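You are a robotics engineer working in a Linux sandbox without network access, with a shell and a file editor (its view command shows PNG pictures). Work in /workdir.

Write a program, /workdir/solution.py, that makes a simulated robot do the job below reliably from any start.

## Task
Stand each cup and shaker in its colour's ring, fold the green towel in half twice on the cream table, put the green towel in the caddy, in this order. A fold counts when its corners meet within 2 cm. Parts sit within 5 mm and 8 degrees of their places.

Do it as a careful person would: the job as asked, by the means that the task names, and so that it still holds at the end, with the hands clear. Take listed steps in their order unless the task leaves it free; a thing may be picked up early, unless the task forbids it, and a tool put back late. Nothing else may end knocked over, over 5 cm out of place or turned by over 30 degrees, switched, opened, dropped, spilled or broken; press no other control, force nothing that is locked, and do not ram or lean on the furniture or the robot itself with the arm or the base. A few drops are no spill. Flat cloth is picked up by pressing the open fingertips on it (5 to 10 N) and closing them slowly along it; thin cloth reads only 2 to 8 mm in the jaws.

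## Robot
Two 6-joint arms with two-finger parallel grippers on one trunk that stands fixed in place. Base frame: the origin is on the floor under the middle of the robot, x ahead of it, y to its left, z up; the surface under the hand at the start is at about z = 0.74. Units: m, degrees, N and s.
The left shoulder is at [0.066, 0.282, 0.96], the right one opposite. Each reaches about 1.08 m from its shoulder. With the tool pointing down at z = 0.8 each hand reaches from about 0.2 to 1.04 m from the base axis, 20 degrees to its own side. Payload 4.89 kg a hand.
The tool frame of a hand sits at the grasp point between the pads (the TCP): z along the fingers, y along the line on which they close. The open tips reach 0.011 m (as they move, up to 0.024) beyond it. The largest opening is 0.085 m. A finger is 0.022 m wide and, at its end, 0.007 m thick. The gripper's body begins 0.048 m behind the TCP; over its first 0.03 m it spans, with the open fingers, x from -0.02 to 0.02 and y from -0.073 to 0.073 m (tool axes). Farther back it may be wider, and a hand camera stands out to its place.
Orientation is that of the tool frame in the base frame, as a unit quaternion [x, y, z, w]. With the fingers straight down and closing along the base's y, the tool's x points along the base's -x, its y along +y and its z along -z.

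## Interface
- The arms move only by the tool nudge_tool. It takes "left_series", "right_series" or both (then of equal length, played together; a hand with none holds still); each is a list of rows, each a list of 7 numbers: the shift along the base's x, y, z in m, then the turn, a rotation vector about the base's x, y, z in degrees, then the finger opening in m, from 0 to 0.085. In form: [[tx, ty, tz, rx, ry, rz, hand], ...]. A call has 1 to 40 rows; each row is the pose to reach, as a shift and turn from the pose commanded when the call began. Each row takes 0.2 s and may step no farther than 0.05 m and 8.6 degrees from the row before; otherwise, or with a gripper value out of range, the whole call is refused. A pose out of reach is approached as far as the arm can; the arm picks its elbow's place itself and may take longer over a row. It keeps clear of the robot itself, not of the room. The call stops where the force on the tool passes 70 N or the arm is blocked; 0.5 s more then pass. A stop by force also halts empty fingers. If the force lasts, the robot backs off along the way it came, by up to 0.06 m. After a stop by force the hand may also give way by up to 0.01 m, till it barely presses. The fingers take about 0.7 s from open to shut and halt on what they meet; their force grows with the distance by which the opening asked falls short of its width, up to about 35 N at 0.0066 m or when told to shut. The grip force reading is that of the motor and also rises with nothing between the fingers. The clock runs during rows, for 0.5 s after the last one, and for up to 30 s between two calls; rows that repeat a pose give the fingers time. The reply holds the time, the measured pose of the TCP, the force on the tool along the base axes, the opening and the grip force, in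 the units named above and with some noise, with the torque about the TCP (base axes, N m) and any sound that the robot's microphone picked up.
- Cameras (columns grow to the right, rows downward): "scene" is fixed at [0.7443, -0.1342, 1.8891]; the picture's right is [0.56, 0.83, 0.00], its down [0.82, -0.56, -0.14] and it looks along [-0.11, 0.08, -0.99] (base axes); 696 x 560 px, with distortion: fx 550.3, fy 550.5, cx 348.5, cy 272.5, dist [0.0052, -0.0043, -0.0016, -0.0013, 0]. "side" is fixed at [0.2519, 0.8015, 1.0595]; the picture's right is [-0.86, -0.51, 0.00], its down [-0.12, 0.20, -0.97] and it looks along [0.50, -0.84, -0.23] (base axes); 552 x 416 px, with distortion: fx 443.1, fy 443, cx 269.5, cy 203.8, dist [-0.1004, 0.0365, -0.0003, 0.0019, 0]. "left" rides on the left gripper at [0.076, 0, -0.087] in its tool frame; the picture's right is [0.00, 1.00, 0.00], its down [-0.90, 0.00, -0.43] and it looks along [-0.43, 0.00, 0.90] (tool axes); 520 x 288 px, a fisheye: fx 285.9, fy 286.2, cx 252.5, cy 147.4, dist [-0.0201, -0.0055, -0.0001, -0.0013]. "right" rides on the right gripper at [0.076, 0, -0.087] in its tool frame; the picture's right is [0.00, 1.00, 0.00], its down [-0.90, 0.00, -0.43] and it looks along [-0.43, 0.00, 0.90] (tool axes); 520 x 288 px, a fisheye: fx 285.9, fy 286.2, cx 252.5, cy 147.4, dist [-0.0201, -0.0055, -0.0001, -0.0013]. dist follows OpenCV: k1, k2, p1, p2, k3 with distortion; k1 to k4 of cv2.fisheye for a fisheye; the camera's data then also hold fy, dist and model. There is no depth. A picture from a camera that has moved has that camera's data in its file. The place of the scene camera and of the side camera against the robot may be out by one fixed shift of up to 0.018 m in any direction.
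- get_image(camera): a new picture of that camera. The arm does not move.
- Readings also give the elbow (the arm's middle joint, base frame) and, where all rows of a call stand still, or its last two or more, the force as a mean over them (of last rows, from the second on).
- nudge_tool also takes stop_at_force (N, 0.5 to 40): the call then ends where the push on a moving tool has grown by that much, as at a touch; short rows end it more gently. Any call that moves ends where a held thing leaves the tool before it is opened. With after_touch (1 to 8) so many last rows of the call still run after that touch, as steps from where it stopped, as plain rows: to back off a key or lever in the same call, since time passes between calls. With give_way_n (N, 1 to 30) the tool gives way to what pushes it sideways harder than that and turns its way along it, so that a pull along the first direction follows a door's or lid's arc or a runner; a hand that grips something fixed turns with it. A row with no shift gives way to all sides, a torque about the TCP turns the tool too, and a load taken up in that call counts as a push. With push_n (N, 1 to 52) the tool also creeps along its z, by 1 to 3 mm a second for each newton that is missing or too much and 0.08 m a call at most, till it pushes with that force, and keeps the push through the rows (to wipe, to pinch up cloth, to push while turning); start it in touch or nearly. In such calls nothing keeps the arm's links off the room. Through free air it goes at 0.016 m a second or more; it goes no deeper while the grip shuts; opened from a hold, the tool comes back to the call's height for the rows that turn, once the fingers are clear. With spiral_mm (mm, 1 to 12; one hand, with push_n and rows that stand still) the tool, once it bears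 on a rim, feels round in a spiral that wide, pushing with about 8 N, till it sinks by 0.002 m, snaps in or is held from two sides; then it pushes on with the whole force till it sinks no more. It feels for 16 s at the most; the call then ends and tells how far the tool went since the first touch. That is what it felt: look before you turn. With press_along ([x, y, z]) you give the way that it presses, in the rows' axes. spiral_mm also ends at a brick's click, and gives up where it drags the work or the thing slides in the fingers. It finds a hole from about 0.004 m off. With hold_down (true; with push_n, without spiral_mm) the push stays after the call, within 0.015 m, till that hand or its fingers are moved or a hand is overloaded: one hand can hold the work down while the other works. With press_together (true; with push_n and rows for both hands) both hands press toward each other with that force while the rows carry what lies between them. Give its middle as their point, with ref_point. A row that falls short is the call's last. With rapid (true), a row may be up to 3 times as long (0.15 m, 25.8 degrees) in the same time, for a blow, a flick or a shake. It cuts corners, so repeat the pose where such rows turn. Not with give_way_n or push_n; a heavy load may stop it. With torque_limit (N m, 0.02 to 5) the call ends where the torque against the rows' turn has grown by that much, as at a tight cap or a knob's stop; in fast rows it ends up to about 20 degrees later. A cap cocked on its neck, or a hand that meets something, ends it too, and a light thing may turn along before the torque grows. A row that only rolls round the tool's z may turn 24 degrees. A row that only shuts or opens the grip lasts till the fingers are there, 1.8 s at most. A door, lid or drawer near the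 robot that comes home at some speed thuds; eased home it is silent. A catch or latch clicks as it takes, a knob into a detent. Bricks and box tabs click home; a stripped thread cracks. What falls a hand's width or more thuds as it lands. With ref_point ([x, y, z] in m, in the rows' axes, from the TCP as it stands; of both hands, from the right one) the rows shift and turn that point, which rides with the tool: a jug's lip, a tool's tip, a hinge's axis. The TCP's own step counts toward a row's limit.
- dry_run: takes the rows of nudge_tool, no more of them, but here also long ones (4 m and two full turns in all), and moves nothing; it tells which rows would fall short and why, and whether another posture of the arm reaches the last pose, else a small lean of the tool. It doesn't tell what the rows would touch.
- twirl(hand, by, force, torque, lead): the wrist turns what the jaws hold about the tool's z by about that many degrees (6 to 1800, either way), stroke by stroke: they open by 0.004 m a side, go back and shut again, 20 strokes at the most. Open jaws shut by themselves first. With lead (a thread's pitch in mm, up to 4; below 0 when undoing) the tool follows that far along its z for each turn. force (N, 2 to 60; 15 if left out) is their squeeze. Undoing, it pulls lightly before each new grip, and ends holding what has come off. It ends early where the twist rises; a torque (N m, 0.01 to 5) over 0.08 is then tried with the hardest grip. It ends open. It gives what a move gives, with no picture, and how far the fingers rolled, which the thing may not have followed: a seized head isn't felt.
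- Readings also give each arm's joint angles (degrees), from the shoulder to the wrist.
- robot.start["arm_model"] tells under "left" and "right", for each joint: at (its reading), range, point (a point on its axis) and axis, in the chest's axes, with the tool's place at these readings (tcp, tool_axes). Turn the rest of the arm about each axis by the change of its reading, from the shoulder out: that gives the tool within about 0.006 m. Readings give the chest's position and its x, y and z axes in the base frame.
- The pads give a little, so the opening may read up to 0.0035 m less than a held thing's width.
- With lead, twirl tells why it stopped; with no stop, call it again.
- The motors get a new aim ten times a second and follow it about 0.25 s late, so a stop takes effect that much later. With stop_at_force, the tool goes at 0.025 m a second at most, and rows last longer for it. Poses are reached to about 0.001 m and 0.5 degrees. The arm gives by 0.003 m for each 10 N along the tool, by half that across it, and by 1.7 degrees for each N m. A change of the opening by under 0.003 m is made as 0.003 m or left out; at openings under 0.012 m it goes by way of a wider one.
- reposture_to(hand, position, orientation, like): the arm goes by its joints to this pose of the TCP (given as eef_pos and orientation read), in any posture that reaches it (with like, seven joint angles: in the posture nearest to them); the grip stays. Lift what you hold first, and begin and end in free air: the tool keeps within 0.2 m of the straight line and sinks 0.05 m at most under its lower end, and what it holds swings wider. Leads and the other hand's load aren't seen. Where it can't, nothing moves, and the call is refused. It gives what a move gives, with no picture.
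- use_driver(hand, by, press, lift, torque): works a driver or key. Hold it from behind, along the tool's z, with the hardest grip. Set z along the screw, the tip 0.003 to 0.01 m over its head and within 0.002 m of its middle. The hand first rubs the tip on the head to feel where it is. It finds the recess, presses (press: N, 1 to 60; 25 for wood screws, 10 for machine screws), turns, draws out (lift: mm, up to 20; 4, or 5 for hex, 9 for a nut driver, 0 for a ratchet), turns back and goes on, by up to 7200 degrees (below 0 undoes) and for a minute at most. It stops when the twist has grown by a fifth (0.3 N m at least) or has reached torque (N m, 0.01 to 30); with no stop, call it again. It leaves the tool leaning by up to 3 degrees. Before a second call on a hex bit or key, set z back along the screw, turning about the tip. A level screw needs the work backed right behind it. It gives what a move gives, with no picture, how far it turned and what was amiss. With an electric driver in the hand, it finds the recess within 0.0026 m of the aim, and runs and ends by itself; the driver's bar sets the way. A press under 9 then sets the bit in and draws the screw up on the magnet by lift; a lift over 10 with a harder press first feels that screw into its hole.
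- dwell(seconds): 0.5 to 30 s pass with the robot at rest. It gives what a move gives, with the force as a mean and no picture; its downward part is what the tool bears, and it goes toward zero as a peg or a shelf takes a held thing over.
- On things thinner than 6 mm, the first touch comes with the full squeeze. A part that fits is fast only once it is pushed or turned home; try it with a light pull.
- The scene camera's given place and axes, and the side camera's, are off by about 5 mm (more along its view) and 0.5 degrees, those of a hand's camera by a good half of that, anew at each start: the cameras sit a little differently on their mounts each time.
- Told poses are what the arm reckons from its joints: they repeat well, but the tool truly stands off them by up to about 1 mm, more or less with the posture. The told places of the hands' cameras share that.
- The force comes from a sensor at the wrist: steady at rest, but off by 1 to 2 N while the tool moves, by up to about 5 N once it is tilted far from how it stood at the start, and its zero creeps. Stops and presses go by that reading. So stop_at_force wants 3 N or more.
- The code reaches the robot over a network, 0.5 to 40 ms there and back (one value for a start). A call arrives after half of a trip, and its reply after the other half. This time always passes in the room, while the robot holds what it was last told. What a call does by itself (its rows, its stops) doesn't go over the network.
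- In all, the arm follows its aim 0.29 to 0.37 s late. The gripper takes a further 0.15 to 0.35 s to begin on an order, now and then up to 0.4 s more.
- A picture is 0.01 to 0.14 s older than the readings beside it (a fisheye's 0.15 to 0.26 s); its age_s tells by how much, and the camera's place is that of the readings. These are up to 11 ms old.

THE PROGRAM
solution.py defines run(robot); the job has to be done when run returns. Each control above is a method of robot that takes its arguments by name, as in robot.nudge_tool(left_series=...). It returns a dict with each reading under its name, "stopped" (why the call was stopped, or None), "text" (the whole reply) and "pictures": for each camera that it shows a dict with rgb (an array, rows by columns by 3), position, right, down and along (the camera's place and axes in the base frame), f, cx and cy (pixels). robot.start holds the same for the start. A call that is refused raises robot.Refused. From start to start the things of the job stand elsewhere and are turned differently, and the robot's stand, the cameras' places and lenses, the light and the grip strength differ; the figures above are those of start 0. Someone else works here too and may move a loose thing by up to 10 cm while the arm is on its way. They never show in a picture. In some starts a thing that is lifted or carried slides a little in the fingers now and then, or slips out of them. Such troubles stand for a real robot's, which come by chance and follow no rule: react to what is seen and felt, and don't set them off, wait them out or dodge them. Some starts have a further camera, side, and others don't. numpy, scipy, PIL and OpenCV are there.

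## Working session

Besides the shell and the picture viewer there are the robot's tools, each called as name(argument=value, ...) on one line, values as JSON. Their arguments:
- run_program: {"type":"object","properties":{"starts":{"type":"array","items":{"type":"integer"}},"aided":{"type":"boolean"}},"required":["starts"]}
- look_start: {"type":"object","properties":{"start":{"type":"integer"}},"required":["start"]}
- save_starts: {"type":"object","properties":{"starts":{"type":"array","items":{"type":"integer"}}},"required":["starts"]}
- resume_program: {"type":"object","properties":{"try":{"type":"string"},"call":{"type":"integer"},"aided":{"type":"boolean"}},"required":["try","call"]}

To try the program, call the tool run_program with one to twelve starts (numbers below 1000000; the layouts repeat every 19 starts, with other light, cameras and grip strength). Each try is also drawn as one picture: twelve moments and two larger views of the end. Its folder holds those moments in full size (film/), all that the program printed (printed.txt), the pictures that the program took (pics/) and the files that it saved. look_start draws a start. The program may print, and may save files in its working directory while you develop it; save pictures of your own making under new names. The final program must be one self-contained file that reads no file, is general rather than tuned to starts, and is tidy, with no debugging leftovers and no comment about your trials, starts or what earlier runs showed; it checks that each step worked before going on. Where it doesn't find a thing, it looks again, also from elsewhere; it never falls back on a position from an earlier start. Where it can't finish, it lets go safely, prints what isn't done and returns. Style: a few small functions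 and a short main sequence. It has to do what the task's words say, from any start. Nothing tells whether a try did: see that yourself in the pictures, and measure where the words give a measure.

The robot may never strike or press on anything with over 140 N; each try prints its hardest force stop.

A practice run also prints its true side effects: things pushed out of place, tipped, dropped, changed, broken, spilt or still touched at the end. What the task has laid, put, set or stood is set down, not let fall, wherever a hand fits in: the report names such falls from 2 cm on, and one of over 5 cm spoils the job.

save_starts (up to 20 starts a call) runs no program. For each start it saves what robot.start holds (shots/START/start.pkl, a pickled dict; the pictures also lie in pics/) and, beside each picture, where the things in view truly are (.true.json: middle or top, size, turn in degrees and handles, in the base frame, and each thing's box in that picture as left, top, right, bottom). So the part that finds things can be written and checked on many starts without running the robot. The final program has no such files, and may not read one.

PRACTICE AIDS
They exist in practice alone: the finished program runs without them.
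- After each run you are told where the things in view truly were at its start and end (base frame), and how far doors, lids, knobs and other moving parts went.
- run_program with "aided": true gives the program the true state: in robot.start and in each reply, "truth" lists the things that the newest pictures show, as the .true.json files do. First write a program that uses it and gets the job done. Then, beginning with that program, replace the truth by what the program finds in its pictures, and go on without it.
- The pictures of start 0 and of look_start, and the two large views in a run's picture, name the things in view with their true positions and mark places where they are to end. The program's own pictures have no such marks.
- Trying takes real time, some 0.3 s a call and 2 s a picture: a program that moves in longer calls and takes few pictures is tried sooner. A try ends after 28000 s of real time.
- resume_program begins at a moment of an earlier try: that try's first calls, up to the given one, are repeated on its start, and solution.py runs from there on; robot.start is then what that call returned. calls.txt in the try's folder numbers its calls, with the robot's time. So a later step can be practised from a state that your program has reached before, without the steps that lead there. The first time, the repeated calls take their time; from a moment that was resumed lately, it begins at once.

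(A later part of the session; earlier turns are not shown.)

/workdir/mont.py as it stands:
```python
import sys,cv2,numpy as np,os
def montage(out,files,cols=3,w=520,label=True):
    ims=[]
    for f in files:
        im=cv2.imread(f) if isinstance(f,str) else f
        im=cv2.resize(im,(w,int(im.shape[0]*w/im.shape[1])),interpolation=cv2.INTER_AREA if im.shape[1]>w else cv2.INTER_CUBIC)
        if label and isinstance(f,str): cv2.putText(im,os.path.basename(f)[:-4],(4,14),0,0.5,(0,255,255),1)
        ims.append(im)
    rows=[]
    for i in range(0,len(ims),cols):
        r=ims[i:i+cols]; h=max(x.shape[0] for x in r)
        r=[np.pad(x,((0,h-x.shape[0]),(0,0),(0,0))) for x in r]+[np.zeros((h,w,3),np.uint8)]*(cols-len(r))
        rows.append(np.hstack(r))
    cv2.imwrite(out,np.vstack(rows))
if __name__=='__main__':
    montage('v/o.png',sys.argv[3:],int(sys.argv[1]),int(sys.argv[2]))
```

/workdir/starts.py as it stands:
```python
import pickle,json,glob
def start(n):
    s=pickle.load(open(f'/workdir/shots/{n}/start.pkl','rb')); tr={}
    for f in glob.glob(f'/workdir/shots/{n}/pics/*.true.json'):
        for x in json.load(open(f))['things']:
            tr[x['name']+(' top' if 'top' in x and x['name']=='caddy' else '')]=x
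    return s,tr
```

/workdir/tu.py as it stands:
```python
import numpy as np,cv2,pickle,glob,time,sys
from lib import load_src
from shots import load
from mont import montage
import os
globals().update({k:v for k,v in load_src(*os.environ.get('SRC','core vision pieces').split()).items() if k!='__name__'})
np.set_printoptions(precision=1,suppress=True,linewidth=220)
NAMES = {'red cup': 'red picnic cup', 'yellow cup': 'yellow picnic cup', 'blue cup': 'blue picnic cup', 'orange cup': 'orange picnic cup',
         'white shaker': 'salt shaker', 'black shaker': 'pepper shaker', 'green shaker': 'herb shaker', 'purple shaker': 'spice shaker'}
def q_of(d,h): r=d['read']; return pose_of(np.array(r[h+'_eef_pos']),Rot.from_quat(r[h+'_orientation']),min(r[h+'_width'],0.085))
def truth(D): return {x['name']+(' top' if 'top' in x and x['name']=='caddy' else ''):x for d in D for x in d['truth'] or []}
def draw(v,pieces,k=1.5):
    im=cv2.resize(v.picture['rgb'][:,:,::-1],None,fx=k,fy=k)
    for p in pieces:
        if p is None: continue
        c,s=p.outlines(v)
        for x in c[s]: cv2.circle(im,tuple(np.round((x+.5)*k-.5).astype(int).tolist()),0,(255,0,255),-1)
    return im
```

```bash
cd /workdir; cat src/dev.py src/res.py src/tr.py src/px.py src/exp11.py; cat build.sh tw.py shots.py last.sh
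```

```text
# ---- development only
import time, pickle, builtins
_LOG = open('log.txt', 'a')
_T0 = time.time()
def log(*a):
    _LOG.write(' '.join(str(np.round(x, 4).tolist()) if isinstance(x, (np.ndarray, float)) else str(x) for x in a) + '\n'); _LOG.flush()
class Spy:
    def __init__(s, robot):
        s.r = robot; s.start = robot.start; s.Refused = robot.Refused; s.n = 0; s.truth = {}; s.last = robot.start
        s.note(robot.start)
    def note(s, o):
        for x in o.get('truth', []) or []:
            s.truth[x['name'] + (' top' if 'top' in x and x['name'] == 'caddy' else '')] = x
    def __getattr__(s, name):
        f = getattr(s.r, name)
        def call(**kw):
            t = time.time(); s.n += 1
            o = f(**kw); s.note(o)
            if name == 'get_image':
                p = dict(o['pictures'][kw['camera']]); p['rgb'] = cv2.imencode('.png', p['rgb'][:, :, ::-1])[1]
                with open('shots.pkl', 'ab') as fh:
                    pickle.dump(dict(n=s.n, cam=kw['camera'], pic=p, truth=o.get('truth'), read={k: v for k, v in s.last.items() if k not in ('pictures', 'text', 'truth')}, tag=TAG[0]), fh)
                tw = [x for x in o.get('truth') or [] if 'own_corners' in x]
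                log('#%d' % s.n, 'pic', kw['camera'], TAG[0], *([tw[0]['own_corners'], tw[0]['lies_open']] if tw and ('towel' in TAG[0] or TAG[0].startswith('T')) else []))
            elif 't' in o:
                s.last = o
                hs = [h for h in HANDS if h + '_series' in kw] or HANDS
                log('#%d' % s.n, name[:5], 't=%.1f real=%.0f' % (o['t'], time.time() - _T0), {k: v for k, v in kw.items() if 'series' not in k} or '', (o['stopped'] or '')[:90],
                    *['| %s %s F%s w%.4f' % (h[0], o[h + '_eef_pos'], o[h + '_force'], o[h + '_width']) for h in hs], *[l for l in o['text'].split('\n') if 'sound' in l or 'heard' in l])
            return o
        return call
TAG = ['']
def tag(t):
    TAG[0] = t; log('==', t)

import os, functools, traceback
START = int(os.getcwd().split('start')[-1].split('_')[0]) if 'start' in os.getcwd() else 0
def _short(x):
    if isinstance(x, (np.ndarray, float)): return str(np.round(x, 3).tolist())
    if isinstance(x, dict): return '{' + ', '.join(f'{k}: {_short(v)}' for k, v in x.items()) + '}'
    if isinstance(x, (list, tuple)): return '(' + ', '.join(map(_short, x)) + ')'
    if type(x).__name__ == 'Piece': return f'{x.name} {_short(x.centre)} {_short(x.axis)}'
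    return str(x) if isinstance(x, (str, int, bool, type(None))) else ''
def trace(*names):
    for name in names:
        def wrap_(f, name=name):
            def g(*a, **k):
                old = TAG[0]; TAG[0] = old + '/' + name; log('==', TAG[0], *map(_short, a), _short(k) if k else '')
                try:
                    r = f(*a, **k)
                    if r is not None and _short(r): log('=>', name, _short(r))
                    return r
                except Exception as e:
                    log('!!', name, type(e).__name__, e); raise
                finally: TAG[0] = old
            return g
        globals()[name] = wrap_(globals()[name])
def NOTE(*a): log('NOTE', *a)

# ---- resumed experiments
def tc3(room): return np.array(room.robot.truth['green towel']['own_corners'])
def tc(room): return tc3(room)[:, :2]
def errs(c): return np.round(1e3 * (norm(c - np.roll(c, -1, 0)) - (LONG, SHORT, LONG, SHORT))).tolist(), np.round(1e3 * (norm(c[:2] - c[2:]) - DIAGONAL)).tolist()
def resumed(robot, run):
    room = Room.__new__(Room); Rig.__init__(room, Spy(robot))
    room.table, room.white, room.mount = pickle.load(open(f'/workdir/runs/{run}/room.pkl', 'rb'))
    pickle.dump((room.table, room.white, room.mount), open('room.pkl', 'wb'))
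    room.grid = Grid(room.table, TABLE_HALF + 0.02, 0.005); room.board = room.towel = np.zeros(room.grid.xy.shape[:2], bool)
    room.pinches, room.loose, room.placed, room.caddy = {}, {}, set(), Caddy(room.table + (0.065, -0.39), 0.0)
    return room
def peek(room, t, *cams):
    tag('T ' + t); room.pictures(*(cams or ('scene',))); c = tc3(room); log('PEEK', t, *errs(c[:, :2])); return c[:, :2]
def touch(room, spots, n=4.0, floor=0.002):
    room.move({h: [opened(over(room.at[h]), p.opening), p.pose(0.03)] for h, p in spots.items()})
    room.move({h: [p.pose(floor)] for h, p in spots.items()}, step=0.012)
    slide(room, {h: np.zeros(2) for h in spots}, n, 3)
def slide(room, by, n=4.0, hold=0):
    room.move({h: [shifted(room.at[h], d)] for h, d in by.items()}, step=0.005, push_n=n, hold=hold)
    for h in by: room.at[h] = room.measured(h)
def up(room, hands=HANDS, by=0.08): room.move({h: [raised(room.at[h], by)] for h in hands})
def pairs(c): return np.round(1e3 * np.array([c[0] - c[1], c[3] - c[2]]).ravel())
trace('pinch', 'find_towel', 'pinch_a_tip', 'take_tail', 'take_diagonal', 'take_short_edge', 'lay_flat', 'fold', 'stow')
_outline_in = outline_in
def outline_in(room, views):
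    t = room.robot.truth.get('herb shaker')
    if t and not room.placed:
        c = np.array(t['centre']); P = [Piece('green', 'cup', c + d, UP) for d in (0.004 * UP, -0.004 * UP)] if c[2] > 0.775 else [Piece('green', 'cup', c, a) for a in np.eye(3)[:2]]
        views = [v.without([p.cloud() * (1, 1, 1) for p in P]) for v in views]
    return _outline_in(room, views)
def mm(x): return np.round(1e3 * np.asarray(x)).astype(int).tolist()
def variant():
    for k in range(1000):
        try: os.close(os.open(f'/workdir/claim/{k}', os.O_CREAT | os.O_EXCL)); return k
        except FileExistsError: pass
LAST = {}
def BEFORE_RELEASE(room, way):
    t = TAG[0]; tag('T held'); room.pictures(*HANDS); TAG[0] = t; LAST.update(tcp={h: room.at[h].copy() for h in HANDS}, held=tc3(room), way=way)
def report(room):
    c = tc3(room); out = []
    for h in HANDS:
        q = LAST['tcp'][h]; f = lambda p: mm(np.append(turned(p[:2] - q[:2], -LAST['way']) * (1, -SIDE[h]), p[2] - 0.741))
        out += [h] + [(int(k), f(LAST['held'][k]), f(c[k])) for k in range(4) if norm(LAST['held'][k, :2] - q[:2]) < 0.09]
    log('LANDED', *out)
def apart(c): return mm([norm(c[i] - c[j]) for i, j in ((0, 1), (2, 3), (0, 3), (1, 2), (0, 2), (1, 3))])
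def state(room, spot, folds):
    tag('T look'); o = look_at_towel(room, spot); c = tc3(room)
    log('STATE', folds, 'area %.2f' % (o.area / np.prod(SIZES[folds])), *map(mm, o.flaws(*SIZES[folds])), 'true', apart(c) if folds else errs(c[:, :2])[0], 'z', mm(c[:, 2] - 0.741)); TAG[0] = 'T'
    return o
def classic(room, o, P=(0.026, 0.065), F=(0.024, 0.062), twist=(90, 90), lean=(0, 0), landing=(0.018, 0.008), z=0.779):
    c = o.corners(); c = np.roll(c, 2 * int((c[1] - c[3]) @ heading(45) < 0), axis=0)
    ends, aims = dict(left=c[2], right=c[1]), dict(left=c[3], right=c[0])
    way = bearing(c[3] + c[0] - c[1] - c[2]) % 360; ahead = heading(way); grips = {}
    for h, (inset, opening) in zip(HANDS, (P, F)):
        inward = inward_of(h, way + 180); grips[h] = Pinch(ends[h] + inset * heading(inward), inward, opening).suited(h, inward + SIDE[h] * 90)
    log('CLASSIC', way, *[np.append(g.xy, g.yaw) for g in grips.values()])
    pinch(room, grips); log('PAIR', mm([room.width(h) for h in HANDS]))
    top = SHORT / 2 - 0.018; above = trailing(top, 0.0, 0)
    points = [(0.04, 0.815), (0.09, 0.86)] + [(top + above[0][0] - back, zz) for back, zz in above[1:5]]
    def stage(u, zz):
        t = np.clip(u / (1.6 * top), 0, 1)
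        return {h: pose(grips[h].xy + u * ahead, zz, grips[h].yaw + SIDE[h] * tw * t, 0, np.array(ln) * t) for h, tw, ln in zip(HANDS, twist, [turned((lean[0], -SIDE[h] * lean[1]), way) for h in HANDS])}
    carry(room, *[stage(*p) for p in points[:2]], step=0.025)
    tag('T lifted'); room.pictures(*HANDS); TAG[0] = 'T'; log('LIFTED', mm(tc3(room)[:, 2] - 0.741))
    carry(room, *[stage(*p) for p in points[2:]], step=0.025)
    try: lower_corners(room, way, aims)
    except Mishap: pass
    land(room, aims, way, dict(landing=landing, z=z, stretch=0.01), top)
RNG = np.random.default_rng(START + 300)
def pick(*a): return a[RNG.integers(len(a))]
STYLES = dict(D1=Style(45, 0.017, 0.017, 0.062, 0), D2=Style(45, 0.017, 0.017, 0.062, 0.8), A1=Style(0, 0.02, 0.012, 0.045, 0), A2=Style(0, 0.022, 0.012, 0.062, 0),
              A3=Style(0, 0.036, 0.012, 0.08, 0), C=Style(22, 0.024, 0.016, 0.055, 0.4), B=Style(90, 0.012, 0.022, 0.05, 1.0))
SHARED = '/workdir/claim/land.txt'
def rel(p, h): q = LAST['tcp'][h]; return mm(np.append(turned(p[:2] - q[:2], -LAST['way']) * (1, -SIDE[h]), p[2] - 0.741))
def near_edge(room):
    c = tc3(room); i, j = min(((0, 3), (1, 2)), key=lambda e: c[list(e), 0].mean())
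    return (i, j) if c[i, 1] > c[j, 1] else (j, i)
def tails(room, ids):
    far = dict(zip(HANDS, (i ^ 1 for i in ids))); c = tc3(room); return {h: c[k, :2] for h, k in far.items()}
def best_style():
    rows = [l.split() for l in open(SHARED)] if os.path.exists(SHARED) else []; out = []
    for name, how in STYLES.items():
        x = np.array([[float(v) for v in r[1:4]] for r in rows if r[0] == name]).reshape(-1, 3)
        if len(x) >= 6: m = np.median(x, axis=0) * (1, 1, 0); out.append((np.minimum(norm(x - m), 25).mean() + RNG.normal() * 4 / np.sqrt(len(x)), name, replace(how, landing=tuple(m[:2] / 1e3))))
    return min(out, key=lambda o: o[0])[1:] if out else ('D1', STYLES['D1'])
def cycle(room, ids):
    name = pick(*STYLES); how = replace(STYLES[name], z=pick(0.772, 0.785), loose=pick(0.02, 0.045)); c = tc3(room); n = room.robot.n
    dirt = mm([norm(c[ids[0]] - c[ids[1]]) - SHORT, *(c[list(ids), 2] - 0.741)]); TAG[0] = 'T ' + name
    log('VAR', name, ids, dirt)
    pinch(room, corner_pinches({h: c[k, :2] for h, k in zip(HANDS, ids)}, 180, how)); widths = mm([room.width(h) for h in HANDS]); calls = room.robot.n - n
    tail, top = np.array([max(room.table[0] - 0.3, 0.4), lane(room)]), (LONG - 0.11) / 2 - 0.017
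    lay_under(room, tail, 180, LONG, top, how); force = room.force('left')[1] - room.force('right')[1]
    room.pictures(*HANDS); t = tails(room, ids)
    land(room, {h: p + (0.11, 0) for h, p in t.items()}, 180, top, how)
    TAG[0] = 'T after ' + name; room.pictures(*HANDS); c = tc3(room); t2 = tails(room, ids)
    for h, k, w in zip(HANDS, ids, widths):
        x = rel(c[k], h)
        log('RES', name, how.z, how.loose, h[0], 'k', k, 'w', w, 'calls', calls, 'dirt', dirt, 'held', rel(LAST['held'][k], h), 'land', x, 'F', round(force / 2, 1), 'tail', mm(t[h] - tail - (0, SIDE[h] * SHORT / 2)), 'moved', mm(t2[h] - t[h]))
        if abs(dirt[0]) < 14: open(SHARED, 'a').write('%s %d %d %d\n' % (name, *x))
def full(room, ids):
    name, how = best_style(); c = tc3(room); log('VAR full', name, how.landing); TAG[0] = 'T fold1'
    pinch(room, corner_pinches({h: c[k, :2] for h, k in zip(HANDS, ids)}, 180, how))
    for folds in (0, 1):
        way, (length, width) = FOLD_WAYS[folds], SIZES[folds]
        centre = np.array([max(room.table[0] - 0.12, 0.56), lane(room)]); tail, top = centre + length / 4 * heading(way), length / 2 - 0.017
        lay_under(room, tail, way, length, top, how)
        aims = spots = {h: tail + SIDE[h] * width / 2 * heading(abreast(way)) for h in HANDS}
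        try: aims = lower_corners(room, way, spots)[0]
        except Mishap: pass
        if folds == 0: true = tails(room, ids)
        else:
            c = tc3(room); low = [k for k in range(4) if k not in P]; true = dict(left=c[low, :2].mean(axis=0), right=aims['right'] if norm(aims['right'] - spots['right']) < 0.05 else spots['right']); log('PAIR splay', mm(c[low[0]] - c[low[1]]), 'before', before)
        log('NOTE true', *[mm(turned(true[h] - spots[h], -way)) for h in HANDS])
        land(room, true, way, top, how); o = state(room, centre, folds + 1); report(room); c = tc3(room)
        if folds or max(apart(c)[:2]) > 32: break
        q = o.corners(); q = np.roll(q, 2 * int((q[1] - q[3]) @ heading(225) < 0), axis=0); P = [ids[1], ids[1] ^ 1]; low = [k for k in range(4) if k not in P]
        before = mm(turned(c[low[0], :2] - c[low[1], :2], -45)), mm(turned(c[P[0], :2] - c[P[1], :2], -45)); TAG[0] = 'T fold2'
        pinch(room, corner_pinches(dict(left=q[1], right=q[2]), 225, replace(how, opening=min(how.opening + 0.008, 0.085))))
        log('PAIR', mm([room.width(h) for h in HANDS])); lift(room, 0.83); room.pictures(*HANDS); log('LIFTED', mm(tc3(room)[P, 2] - 0.741))
def run(robot):
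    room = Room(Spy(robot)); room.overview(); pickle.dump((room.table, room.white, room.mount), open('room.pkl', 'wb'))
    room.caddy = Caddy(np.array(room.robot.truth['cream table']['top'][:2]) + (0.065, -0.39), 0.0)
    fresh = False
    while room.reply['t'] < 400:
        try:
            TAG[0] = 'T'; ids = near_edge(room); c = tc3(room)[list(ids)]
            if fresh and abs(norm(c[0] - c[1]) - SHORT) < 0.035 and c[:, 2].max() < 0.765 and abs(c[0, 0] - c[1, 0]) < 0.1:
                if room.reply['t'] < 310: cycle(room, ids)
                else: return full(room, ids)
            elif room.reply['t'] > 310: return
            else:
                spot = spread(room, None if holding(room) else find_towel(room)); state(room, spot, 0); fresh = True
        except Mishap as e:
            log('MISHAP', e); fresh = False
            if len(holding(room)) == 2: room.grip(['right'], 0.03)
            for h in HANDS:
                if h not in holding(room): room.go(h, opened(over(room.at[h]), 0.06))
#!/bin/bash
cd /workdir; F=""; for f in "$@"; do F="$F src/$f.py"; done; cat $F > solution.py; python3 -c "import ast;ast.parse(open('solution.py').read())" && date
import os; os.environ.setdefault('SRC','core vision pieces move room cloth')
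from tu import *
from starts import start
def looks(run):
    """yield (n, tag, views, truth, table) for each look of the hand cameras"""
    import re
    D=load(run); n=int(run.split('start')[1]); 
    if os.path.exists(run+'/room.pkl'): T,W,M=pickle.load(open(run+'/room.pkl','rb'))
    else:
        s,t=start(n); P=s['pictures']; T=find_table(P['scene']); W=table_colours(P,T)
        M={h:find_mount([P[h]],[pose_of(np.array(s[h+'_eef_pos']),Rot.from_quat(s[h+'_orientation']),0.085)]) for h in HANDS}
        pickle.dump((T,W,M),open(run+'/room.pkl','wb'))
    groups=[]
    for d in D:
        if groups and groups[-1][-1]['n']==d['n']-1: groups[-1].append(d)
        else: groups.append([d])
    for g in groups:
        def views(g=g): return [View(mounted(d['pic'],q_of(d,d['cam']),M[d['cam']]) if d['cam'] in HANDS else d['pic'],W[d['cam']],[q_of(d,h) for h in HANDS]) for d in g]
        yield g[-1]['n'],g[0]['tag'],[d['cam'] for d in g],views,truth(g),T
def ortho(V,c,half=(0.25,0.3),cell=0.001):
    G=Grid(c,half,cell); best=np.full(G.xy.shape[:2],9.); im=np.zeros(G.xy.shape[:2]+(3,),np.uint8)
    for v in V:
        d=norm(G.xy-v.picture['position'][:2])+5*(G.view(v.picture,v.clear,0.742)<0.99)
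        im[d<best]=G.view(v.picture,v.picture['rgb'],0.742)[d<best][:,::-1]; best=np.minimum(d,best)
    return G,im
def px(G,xy): return tuple(np.round((np.asarray(xy)[:2]-G.origin)/G.cell)[::-1].astype(int).tolist())
def show(im,text):
    im=im[::-1,::-1].copy(); cv2.putText(im,text,(4,20),0,0.65,(255,0,0),2); return im
if __name__=='__main__':
    ims=[]
    for r in sys.argv[4:]:
      for run in sorted(glob.glob('runs/'+r)):
        for n,tag,cams,views,tr,T in looks(run):
            if eval(sys.argv[3],dict(n=n,tag=tag,cams=cams,s=int(run.split('start')[1]))):
                t=tr.get('green towel'); V=views()
                try: c=Outline(V,T).centre
                except Mishap: continue
                G,im=ortho(V,c,float(os.environ.get('HALF',0.27)))
                for k,p in enumerate(t['own_corners'] if t else []): cv2.circle(im,px(G,p),4,[(0,0,255),(0,255,255),(255,0,0),(255,0,255)][k],2)
                ims.append(show(im,f"{run.split('start')[1]}#{n} {tag.split('/')[-2] if '/' in tag else tag}"))
    montage('v/o.png',ims,int(sys.argv[1]),int(sys.argv[2])); print(len(ims))
import pickle,sys,cv2,glob,numpy as np
from mont import montage
def load(run):
    out=[]
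    try:
        with open(run+'/shots.pkl','rb') as f:
            while True:
                d=pickle.load(f); d['pic']['rgb']=cv2.imdecode(d['pic']['rgb'],1)[:,:,::-1].copy(); out.append(d)
    except (EOFError,FileNotFoundError): pass
    return out
def bgr(d,extra=''):
    im=d['pic']['rgb'][:,:,::-1].copy()
    cv2.putText(im,f"{extra}#{d['n']} {d['tag']}",(4,22),0,0.7,(0,255,255),2); return im
if __name__=='__main__':
    cols,w=int(sys.argv[1]),int(sys.argv[2]); cond=sys.argv[3]
    ims=[]
    for r in sys.argv[4:]:
        for run in sorted(glob.glob('runs/'+r)):
            for d in load(run):
                if eval(cond,dict(n=d['n'],cam=d['cam'],tag=d['tag'])): ims.append(bgr(d,run.split('start')[1]))
    montage('v/o.png',ims,cols,w); print(len(ims))
#!/bin/bash
# last.sh [n runs] [cols] [width] [cond]
cd /workdir; date; R=$(ls runs | tail -${1:-1})
for r in $R; do echo "--- $r"; grep -E '^(NOTE|STATE|EDGE|PAIR|LIFTED|LANDED|STOW|MISHAP|CLASSIC|RES|VAR)' runs/$r/log.txt | cut -c1-260; done
python3 shots.py ${2:-4} ${3:-440} "${4:-True}" $R
```

```bash
cd /workdir; python3 shots.py 4 480 "tag.startswith('T after')" '025_start1' '025_start7' ; cat src/room.py
```

```text
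22


# ---------------------------------------------------------------- what is where

class Room(Rig):
    """The robot with its cameras calibrated, and what is known about the things on the table."""

    def __init__(self, robot):
        super().__init__(robot)
        pictures = robot.start["pictures"]
        self.table = find_table(pictures["scene"])
        self.white = table_colours(pictures, self.table)
        self.mount = {h: find_mount([pictures[h]], [self.measured(h)]) for h in HANDS}
        self.grid = Grid(self.table, TABLE_HALF + 0.02, 0.005)
        self.board = self.towel = np.zeros(self.grid.xy.shape[:2], bool)
        self.caddy = self.rings = None
        self.loose, self.placed, self.pinches = {}, set(), {}

    def look(self, *cameras):
        views = []
        for camera, picture in zip(cameras, self.pictures(*cameras)):
            hands = {h: opened(self.measured(h), min(self.width(h), FULL_OPEN)) for h in HANDS}
            if camera in HANDS:
                picture = mounted(picture, hands[camera], self.mount[camera])
            views.append(View(picture, self.white[camera], hands.values()))
        return views

    def travel(self, hand, goal):
        if self.go(hand, *route(self.at[hand], goal, self.table)):
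            raise Mishap("the arm was stopped on its way")

    def park(self, *hands):
        rests = {h: rest_pose(h, self.table) for h in hands}
        paths = {h: route(self.at[h], q, self.table) for h, q in rests.items() if norm(self.at[h][:3] - q[:3]) > 0.01}
        if paths:
            self.move(paths)

    def overview(self):
        self.park(*HANDS)
        views = self.look("scene")
        self.note_flat_things(views)
        return views

    def note_flat_things(self, views):
        """Keeps track of where the towel and the board lie."""
        seen = sum(self.grid.view(view.picture, view.clear, TABLE_Z) for view in views) > 0.99
        teal = overhead(self.grid, views, lambda view: view.likeness("board") * view.clear, TABLE_Z + 0.008) > 0.45
        self.towel = towel_mask(self.grid, views, TABLE_Z + 0.005)
        self.board = np.where(seen & ~self.towel, ndimage.binary_opening(teal, iterations=3), self.board)

    def seated(self, piece):
        """The piece standing in its ring."""
        return piece.resting(self.caddy.world(RINGS[self.rings[piece.name]]), UP, CADDY_FLOOR)

    def note(self, piece):
        self.forget(piece)
        if piece.tilt < 8 and norm((piece.centre - self.seated(piece).centre) * (1, 1, 0.5)) < 0.006:
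            self.placed.add(piece.name)
        else:
            self.loose[piece.name] = piece

    def forget(self, piece):
        self.loose.pop(piece.name, None)
        self.placed.discard(piece.name)

    def missing(self):
        return [piece for piece in PIECES if piece.name not in self.loose and piece.name not in self.placed]

    def others(self, piece=None):
        known = [*self.loose.values(), *(self.seated(p) for p in PIECES if p.name in self.placed)]
        return [other for other in known if piece is None or other.name != piece.name]

    def clouds(self, piece=None):
        """What a hand has to keep clear of while it handles that piece, and by how much."""
        others = [other.cloud() for other in self.others(piece)]
        return [(cKDTree(self.caddy.cloud()), 0.004)] + ([(cKDTree(np.vstack(others)), 0.012)] if others else [])

    def in_caddy(self, xy):
        return (abs(turned(xy - self.caddy.centre, -self.caddy.yaw)) < CADDY_HALF).all(axis=-1)

    def clearance(self, taken=False):
        """For each cell of the grid, how far it lies inside the free part of the table."""
        taken = taken | self.board | self.in_caddy(self.grid.xy) | (abs(self.grid.xy - self.table) > TABLE_HALF).any(axis=-1)
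        return (ndimage.distance_transform_edt(~taken) - ndimage.distance_transform_edt(taken)) * self.grid.cell


def look_around(room, spot, distance=0.28, yaws=(-90, 0, 90)):
    """Views of that spot from several sides, by the nearer hand."""
    hand = "left" if spot[1] > room.table[1] else "right"
    room.park(OTHER[hand])
    views = []
    for yaw in sorted(yaws, key=lambda yaw: yaw * np.sign(room.at[hand][5] + 1e-3), reverse=True):
        q = view_pose(hand, at_height(spot, TABLE_Z + 0.025), distance, yaw, room.table)
        if q is not None and not room.go(hand, *route(room.at[hand], q, room.table)):
            views += room.look(hand)
    return views


def locate_caddy(room):
    """Finds the caddy in the overview and measures it from near by."""
    for distance in (0.25, 0.3, 0.2):
        rough = find_caddy(room.overview(), Grid(room.table, TABLE_HALF, 0.004), np.arange(-180, 180, 6))
        views = look_around(room, rough.world(RINGS.mean(axis=0)), distance, [0])
        if views:
            room.caddy = find_caddy(views, Grid(rough.centre, 0.3, 0.004), rough.yaw + np.arange(-9, 10, 3))
            room.caddy, agreement = room.caddy.fitted([views[0].without([p.cloud() for p in room.others()])])
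            if agreement > 0.6:
                room.rings = room.rings or room.caddy.ring_numbers(views[0])
                return
    raise Failed("the caddy's rings were not found")


def search_spots(room, hint):
    """Where to look for missing pieces: near the hint, where the overview shows their colours, then everywhere."""
    if hint is not None:
        yield hint
    views = room.overview()
    area = ~room.towel & ~room.in_caddy(room.grid.xy) & (abs(room.grid.xy - room.table) < TABLE_HALF - 0.02).all(axis=-1)
    spots = [spot for p in room.missing() if p.colour in HUES for spot in likely_spots(p.colour, views, room.grid, area, 1)]
    if spots:
        yield from [np.median(spots, axis=0), *spots]
    yield from (room.table + (x, y) for y in (0.42, 0.14, -0.14, -0.42) for x in (-0.22, 0.0, 0.22))


def locate_pieces(room, hint):
    """Looks until it is known where every cup and shaker is."""
    visited = []
    for spot in search_spots(room, hint) if room.missing() else ():
        if any(norm(spot - other) < 0.06 for other in visited):
            continue
        visited.append(spot)
        views = look_around(room, spot)
        low, high = np.maximum(spot - 0.25, room.table - TABLE_HALF), np.minimum(spot + 0.25, room.table + TABLE_HALF)
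        for piece in room.missing() if views else ():
            score, found = find_piece(piece, views, Grid((low + high) / 2, (high - low) / 2, 0.005), room.others())
            if score > 0.25:
                room.note(found)
        if not room.missing():
            return
    if room.missing():
        raise Failed("not found: " + ", ".join(piece.name for piece in room.missing()))
```

View /workdir/v/o.png

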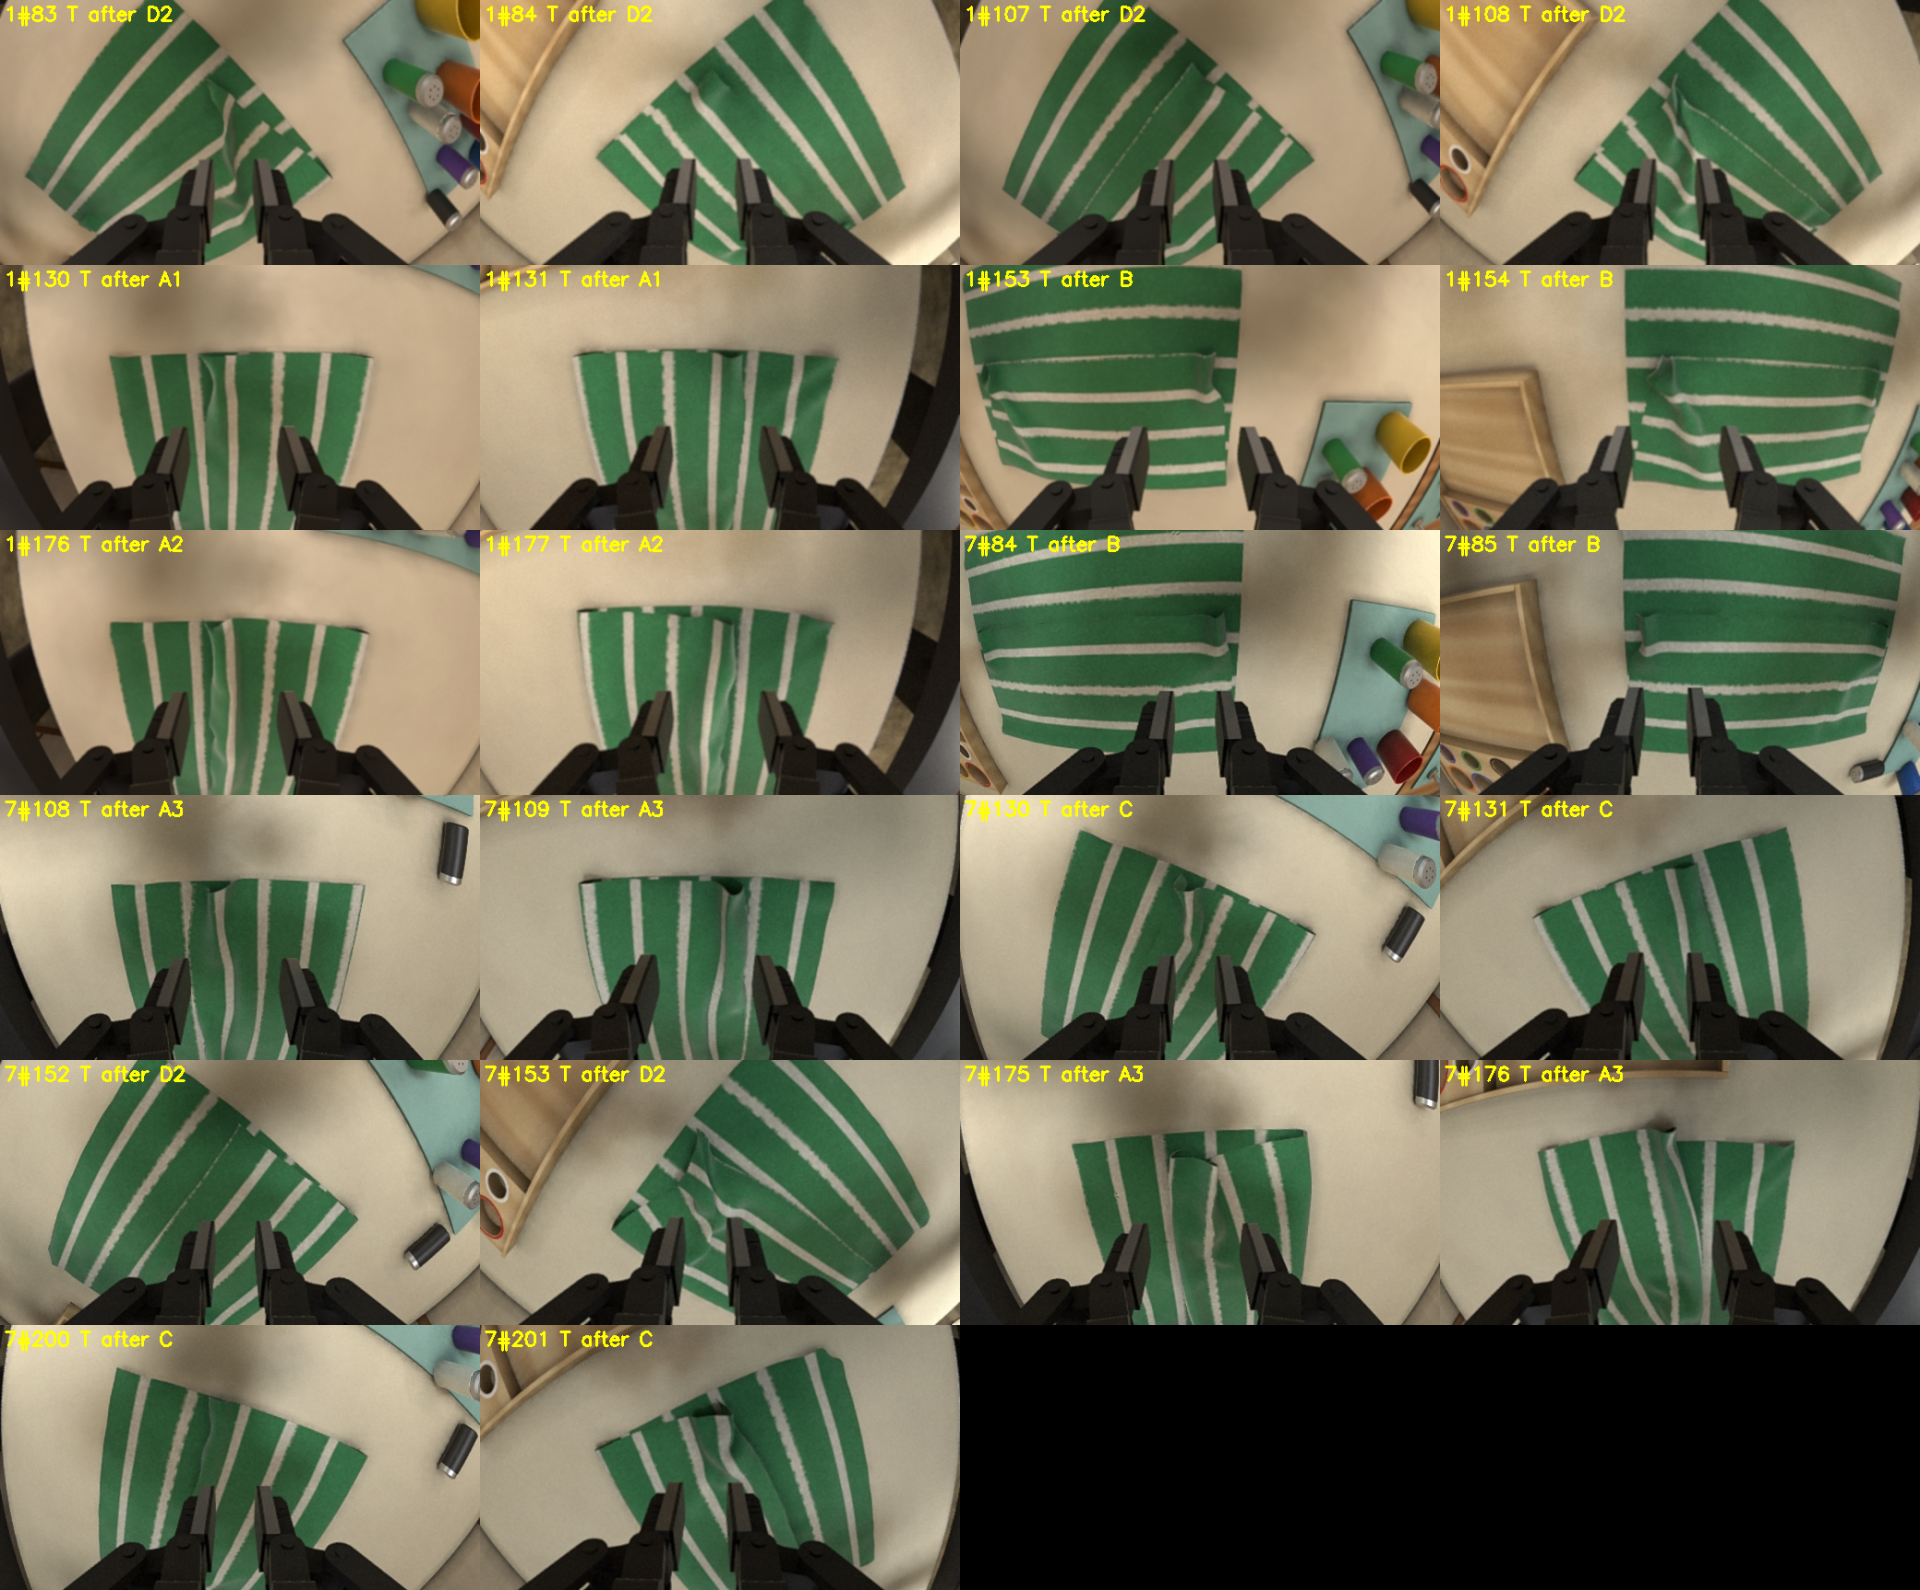

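```bash
cd /workdir; ls runs | tr '\n' ' '; echo; wc -l src/exp*.py src/p?.py; grep -l -i 'halv\|middle' src/exp*.py src/p?.py src/towel_old.py src/towel_v2.py; for r in runs/01[5-9]* runs/02[0134]*; do echo "--- $r"; grep -E '^(PEEK|STATE|PAIR|LANDED|RES|VAR|FOLD|HALV|EDGE|STOW|CLASSIC)' $r/log.txt | cut -c1-200 | head -8; done 2>/dev/null | head -150
```

```text
002_start1 003_start0 003_start10 003_start13 003_start3 003_start5 003_start7 004_start1 004_start4 004_start8 005_start1 005_start4 005_start8 006_start0 006_start1 006_start2 006_start3 006_start4 006_start5 006_start6 006_start7 007_start1 008_start1 009_start1 011_start19 011_start21 011_start22 011_start25 011_start30 011_start32 011_start34 011_start35 012_start1 012_start11 012_start12 012_start13 012_start2 012_start6 012_start7 012_start8 013_start1 013_start12 013_start15 013_start2 013_start6 013_start7 013_start8 013_start9 014_start0 014_start1 014_start10 014_start11 014_start2 014_start3 014_start4 014_start5 014_start6 014_start7 014_start8 014_start9 015_start12 015_start13 015_start14 015_start15 015_start16 015_start17 015_start18 015_start19 015_start20 015_start21 015_start27 015_start30 016_start18 017_start18 018_start18 019_start18 020_start18 021_start18 022_start0 022_start1 022_start11 022_start13 022_start2 022_start3 022_start4 022_start5 022_start6 022_start7 022_start8 022_start9 023_start4 024_start4 025_start0 025_start1 025_start10 025_start12 025_start14 025_start16 025_start2 025_start5 025_start6 025_start7 025_start8 025_start9 
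   46 src/exp1.py
   46 src/exp10.py
   69 src/exp11.py
   60 src/exp2.py
  100 src/exp3.py
   44 src/exp4.py
   41 src/exp5.py
   41 src/exp6.py
   60 src/exp7.py
   40 src/exp8.py
   64 src/exp9.py
   18 src/p1.py
   15 src/p2.py
   20 src/p3.py
   17 src/p4.py
    6 src/p5.py
   38 src/px.py
  725 total
src/exp6.py
src/p3.py
src/towel_old.py
src/towel_v2.py
--- runs/015_start12
FOLD 0 {'way': 315, 'opening': 0.03, 'inset': 0.018, 'stroke': 0.0} [-5.0, 44.0, 3.0, 14.0]
FOLD 1 {'way': 0, 'opening': 0.035, 'inset': 0.03, 'stroke': 0.0} [17.0, 62.0, 27.0, -34.0, -64.0, -74.0, 18.0, 46.0]
STOW [51.0, 65.0, -36.0, -32.0, -64.0, -86.0, 50.0, 52.0]
--- runs/015_start13
--- runs/015_start14
--- runs/015_start15
--- runs/015_start16
--- runs/015_start17
FOLD 0 {'way': 315, 'opening': 0.04, 'inset': 0.018, 'stroke': 0.0} [-1.0, 30.0, -1.0, 9.0]
FOLD 1 {'way': 0, 'opening': 0.035, 'inset': 0.03, 'stroke': 0.0} [28.0, 60.0, 31.0, -46.0, -75.0, -61.0, 15.0, 46.0]
STOW [48.0, 66.0, -43.0, -53.0, -53.0, -79.0, 46.0, 65.0]
--- runs/015_start18
--- runs/015_start19
--- runs/015_start20
--- runs/015_start21
--- runs/015_start27
FOLD 0 {'way': 315, 'opening': 0.04, 'inset': 0.018, 'stroke': 0.0} [4.0, 6.0, 2.0, 9.0]
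FOLD 1 {'way': 0, 'opening': 0.05, 'inset': 0.03, 'stroke': 0.0} [37.0, -5.0, -2.0, -19.0, -17.0, 4.0, -17.0, 18.0]
STOW [0.0, -5.0, -6.0, -15.0, -7.0, 4.0, 12.0, 15.0]
--- runs/015_start30
--- runs/016_start18
PEEK start [-14.0, -9.0, 3.0, -13.0] [-14.0, -7.0]
PEEK slid [-20.0, 5.0, -3.0, -10.0] [19.0, -42.0]
PEEK lifted [-19.0, -1.0, -20.0, -17.0] [-5.0, -38.0]
PEEK slid [2.0, 9.0, 5.0, 1.0] [-0.0, 12.0]
PEEK lifted [-2.0, 7.0, 3.0, -3.0] [-1.0, 4.0]
--- runs/017_start18
PEEK start [-2.0, 7.0, 3.0, -3.0] [-1.0, 4.0]
PEEK wiped [-8.0, 8.0, 3.0, -10.0] [3.0, -8.0]
FOLD1 [6.0, 7.0, 1.0, 19.0]
PEEK back [-461.0, 10.0, -453.0, 6.0] [-227.0, -252.0]
--- runs/018_start18
PEEK w0.082 up [-46.0, -12.0, -52.0, -25.0] [-11.0, -93.0]
PEEK w0.068 up [-69.0, -28.0, -56.0, -66.0] [-39.0, -122.0]
PEEK w0.054 up [-101.0, -14.0, -55.0, -45.0] [-35.0, -132.0]
PEEK end [-97.0, -31.0, -44.0, -34.0] [-28.0, -132.0]
--- runs/019_start18
STATE 0 [3.0, 2.0, 1.0, 9.0] [4.0, 1.0, -1.0, 6.0] pairs [-20.0, 470.0, -10.0, 475.0]
--- runs/020_start18
--- runs/021_start18
STATE 0 [3.0, 2.0, 1.0, 9.0] [4.0, 1.0, -2.0, 6.0] pairs [-20.0, 470.0, -10.0, 475.0]
STATE 1 [5.0, 2.0, 31.0, 9.0] [8.0, 12.0, 36.0, -13.0] pairs [-12.0, 25.0, -15.0, 63.0]
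STATE 2 [14.0, 12.0, 3.0, 86.0] [-48.0, 55.0, 50.0, 107.0] [[-66.0, -38.0], [26.0, 45.0], [27.0, 33.0], [13.0, -41.0]]
STOW [[-58.0, -33.0], [47.0, 26.0], [42.0, 27.0], [-32.0, -20.0]]
--- runs/023_start4
STATE 0 area 0.99 [1, 3, 1, 1] [-11, 8, -7, -7] true [-4.0, 1.0, 4.0, 9.0] z [0, 0, 0, 0]
STATE 1 area 0.88 [0, 1, 5, 7] [-1, -36, 11, -30] true [17, 23, 312, 330, 324, 319] z [12, 3, 5, 17]
LANDED left (0, [14, 12, 28], [7, 6, 12]) (1, [20, 11, 2], [20, 11, 3]) right (2, [20, 11, 5], [20, 11, 5]) (3, [8, 7, 19], [5, -1, 17])
CLASSIC 226.3586 [0.6005, 0.0678, -88.6414] [0.7271, -0.0468, 1.3586]
PAIR [10, 8]
STATE 2 area 0.90 [4, 10, 34, 19] [-22, 18, -56, 9] true [251, 19, 30, 248, 26, 232] z [24, 0, 0, 6]
LANDED left (0, [4, 1, 25], [7, 15, 24]) (2, [-1, 20, 0], [-1, 20, 0]) (3, [-12, 2, 4], [-17, 11, 6]) right
--- runs/024_start4
STATE 0 area 0.99 [1, 2, 1, 1] [-11, 8, -7, -7] true [-4.0, 1.0, 4.0, 9.0] z [0, 0, 0, 0]
STATE 1 area 0.97 [1, 1, 16, 22] [-23, -14, 17, 14] true [41, 117, 177, 321, 293, 204] z [1, 19, 9, 6]
LANDED left (0, [3, 4, 16], [16, -3, 1]) (1, [41, 24, 19], [42, 23, 19]) right (3, [3, 7, 30], [27, 5, 6])
CLASSIC 228.7455 [0.4993, 0.0754, -86.2545] [0.6898, -0.0267, 3.7455]
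PAIR [4, 1]
STATE 2 area 1.33 [70, 5, 24, 26] [39, 67, -10, 56] true [50, 123, 58, 99, 74, 31] z [2, 0, 0, 0]
LANDED left (0, [0, 0, 14], [16, -9, 2]) (1, [16, 36, 0], [13, 40, 0]) (3, [-17, 37, 0], [-18, 37, 0]) right
```

```bash
cd /workdir; cat src/p3.py; sed -n '/folding/,$p' src/towel_old.py; grep -n "FOLD\|STOW" -B3 runs/015_start27/log.txt | cut -c1-250 | head -40; HALF=0.27 python3 tw.py 5 380 "cams!=['scene'] and len(cams)>1" '015_start12' '015_start17' '015_start27' '017_start18'
```

```text
def staged(room, pinches, name):
    room.move({h: [opened(raised(room.at[h], 0.01), p.opening), p.pose(0.04)] for h, p in pinches.items()})
    room.move({h: [p.pose(0.001)] for h, p in pinches.items()}, step=0.012)
    slide(room, {h: np.zeros(2) for h in pinches}, 6, 4)
    w0 = next(iter(pinches.values())).opening; base = {h: room.at[h] for h in pinches}
    def at(h, w): return opened(raised(base[h], tip_reach(w) - tip_reach(w0)), w)
    ws = np.linspace(w0, 0, 7)
    for i in (1, 3, 5):
        room.move({h: [at(h, ws[i]), at(h, ws[i + 1])] for h in pinches})
        if i < 5: tag(f'T {name} {ws[i + 1]:.3f}'); room.pictures(*pinches)
    room.move({h: [raised(room.at[h], 0.05)] for h in pinches}, step=0.02); peek(room, name + ' up', *pinches)
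    room.move({h: [at(h, 0)] for h in pinches}, step=0.02)
    room.move({h: [at(h, w) for w in ws[::-2]] for h in pinches})
def run(robot):
    room = resumed(robot, '015_start18'); o = Outline(room.look(*HANDS), room.table); c = tc(room)
    a, b = o.halving_points(0.018, True); log('HALF', a, b, 'true', (c[0] + c[1]) / 2, (c[2] + c[3]) / 2)
    room.move({h: [p.pose(0.14)] for h, p in share_out([Pinch(a, bearing(b - a)), Pinch(b, bearing(a - b))], 315).items()})
    for w in (0.082, 0.068, 0.054):
        staged(room, share_out([Pinch(a, bearing(b - a), w), Pinch(b, bearing(a - b), w)], 315), f'w{w}')
    lift(room); peek(room, 'end')
# ---------------------------------------------------------------- folding the towel and putting it away

SIZES = ((LONG, SHORT), (SHORT, LONG / 2), (LONG / 2, SHORT / 2))
FOLD = [dict(way=135, opening=0.05, inset=0.018, stroke=0.0), dict(way=180, opening=0.06, inset=0.02, stroke=0.0)]
STOW = dict(opening=0.06, inset=0.02, hang=False, z=0.81)


def fold(room, outline, folds):
    """Lifts the towel by both ends of its halving line, so that it hangs doubled, and lays it down again."""
    how = FOLD[folds]
    a, b = outline.halving_points(how["inset"], striped=folds == 0)
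    pinch(room, share_out([Pinch(a, bearing(b - a), how["opening"]), Pinch(b, bearing(a - b), how["opening"])], how["way"]))
    depth, width = SIZES[folds][0] / 2, SIZES[folds][1]
    wish = work_spot(room) - (0.05, 0) - folds * np.array([0.05, 0.04])
    centre = free_place(room, depth, width, [how["way"]], wish)[0]
    lay(room, depth - 0.01, centre, how["way"], 45, how["stroke"])
    return centre


def stow(room, outline):
    """Draws the folded towel by one corner over the caddy's wall into the compartment."""
    corners, half = outline.corners(), np.array(SIZES[2][::-1]) * (0.5, -0.5)
    way = room.caddy.yaw + bearing(half)
    lead = 2 * int((corners[2] - corners[0]) @ heading(way) > 0)
    inward = unit(unit(corners[lead + 1] - corners[lead]) + unit(corners[lead - 1] - corners[lead]))
    turn = wrap(way - bearing(corners[lead] - corners[lead - 2]))
    grip = Pinch(corners[lead] + STOW["inset"] * inward, bearing(inward), STOW["opening"]).suited("right", turn)
    pinch(room, {"right": grip})
    end = room.caddy.world(COMPARTMENT + half) + (0.006 - STOW["inset"]) * heading(way)

    def stage(back, z):
        return {"right": pose(end - back * heading(way), z, grip.yaw + turn, 0)}

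    if STOW["hang"]:
        carry(room, {"right": raised(room.at["right"], 0.28)}, stage(0.32, 1.08))
        carry(room, stage(0.25, 1.02), stage(0.06, 0.83), stage(0, 0.785), step=0.03)
    else:
        carry(room, stage(0.37, STOW["z"]), stage(0.12, STOW["z"]), stage(0, 0.785), step=0.02)
    release(room, ["right"], 0.785)


def is_shaped(outline, folds, tolerance):
    """Whether the outline is the rectangle that the towel makes when folded that often."""
    gaps, errors = outline.flaws(*SIZES[folds])
    return gaps.max() < tolerance and -2 * tolerance < errors.min() and errors.max() < 1.5 * tolerance \
        and abs(outline.area / np.prod(SIZES[folds]) - 1.02) < 5 * tolerance + 0.03 * folds
401-#335 dwell t=608.4 real=2223 {'seconds': 0.5}  | l [0.5005, 0.1809, 1.0598] F[-0.4, -0.7, -1.1] w0.0852 | r [0.5, -0.1584, 1.0604] F[-0.7, -0.4, -0.1] w0.0849
402-#336 pic left T [[0.539, 0.219, 0.742], [0.535, 0.213, 0.741], [0.295, -0.023, 0.746], [0.297, -0.014, 0.749]] 0.5
403-#337 pic right T [[0.539, 0.219, 0.742], [0.535, 0.213, 0.741], [0.295, -0.023, 0.746], [0.297, -0.014, 0.749]] 0.5
404:FOLD 0 {'way': 315, 'opening': 0.04, 'inset': 0.018, 'stroke': 0.0} [4.0, 6.0, 2.0, 9.0]
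--
424-#354 dwell t=641.6 real=2345 {'seconds': 0.5}  | l [0.4499, 0.1405, 1.0605] F[1.0, -0.5, -0.2] w0.0852 | r [0.4501, -0.1992, 1.0607] F[-0.6, -0.7, 0.2] w0.0852
425-#355 pic left T [[0.438, 0.079, 0.741], [0.399, 0.065, 0.741], [0.384, 0.088, 0.741], [0.384, 0.102, 0.757]] 0.26
426-#356 pic right T [[0.438, 0.079, 0.741], [0.399, 0.065, 0.741], [0.384, 0.088, 0.741], [0.384, 0.102, 0.757]] 0.26
427:FOLD 1 {'way': 0, 'opening': 0.05, 'inset': 0.03, 'stroke': 0.0} [37.0, -5.0, -2.0, -19.0, -17.0, 4.0, -17.0, 18.0]
--
445-#371 nudge t=681.0 real=2490   | r [0.6342, -0.3869, 1.0445] F[-0.4, 0.1, 0.0] w0.0852
446-#372 dwell t=682.0 real=2490 {'seconds': 0.5}  | l [0.4201, 0.4553, 1.0005] F[-0.3, -0.7, 0.2] w0.0852 | r [0.6342, -0.3869, 1.0444] F[-0.1, 0.2, 0.2] w0.0852
447-#373 pic right T end [[0.547, -0.355, 0.747], [0.541, -0.365, 0.747], [0.54, -0.346, 0.749], [0.559, -0.335, 0.753]] 0.27
448:STOW [0.0, -5.0, -6.0, -15.0, -7.0, 4.0, 12.0, 15.0]
56
```

View /workdir/v/o.png

```text
read_image /workdir/v/o.png failed: ret.returncode=1, ret.stderr=b'convert: the picture is 1900x4560 pixels; each side may be at most 4096\n'
```

```bash
cd /workdir; HALF=0.27 python3 tw.py 5 380 "cams!=['scene'] and len(cams)>1 and ((s==27 and n>290) or (s in (12,17) and n>180) or s==18)" '015_start12' '015_start17' '015_start27' '017_start18'; python3 -c "
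import cv2; im=cv2.imread('/workdir/v/o.png'); print(im.shape); cv2.imwrite('/workdir/v/o.png', im[:1900])"
```

```text
31
(2660, 1900, 3)
```

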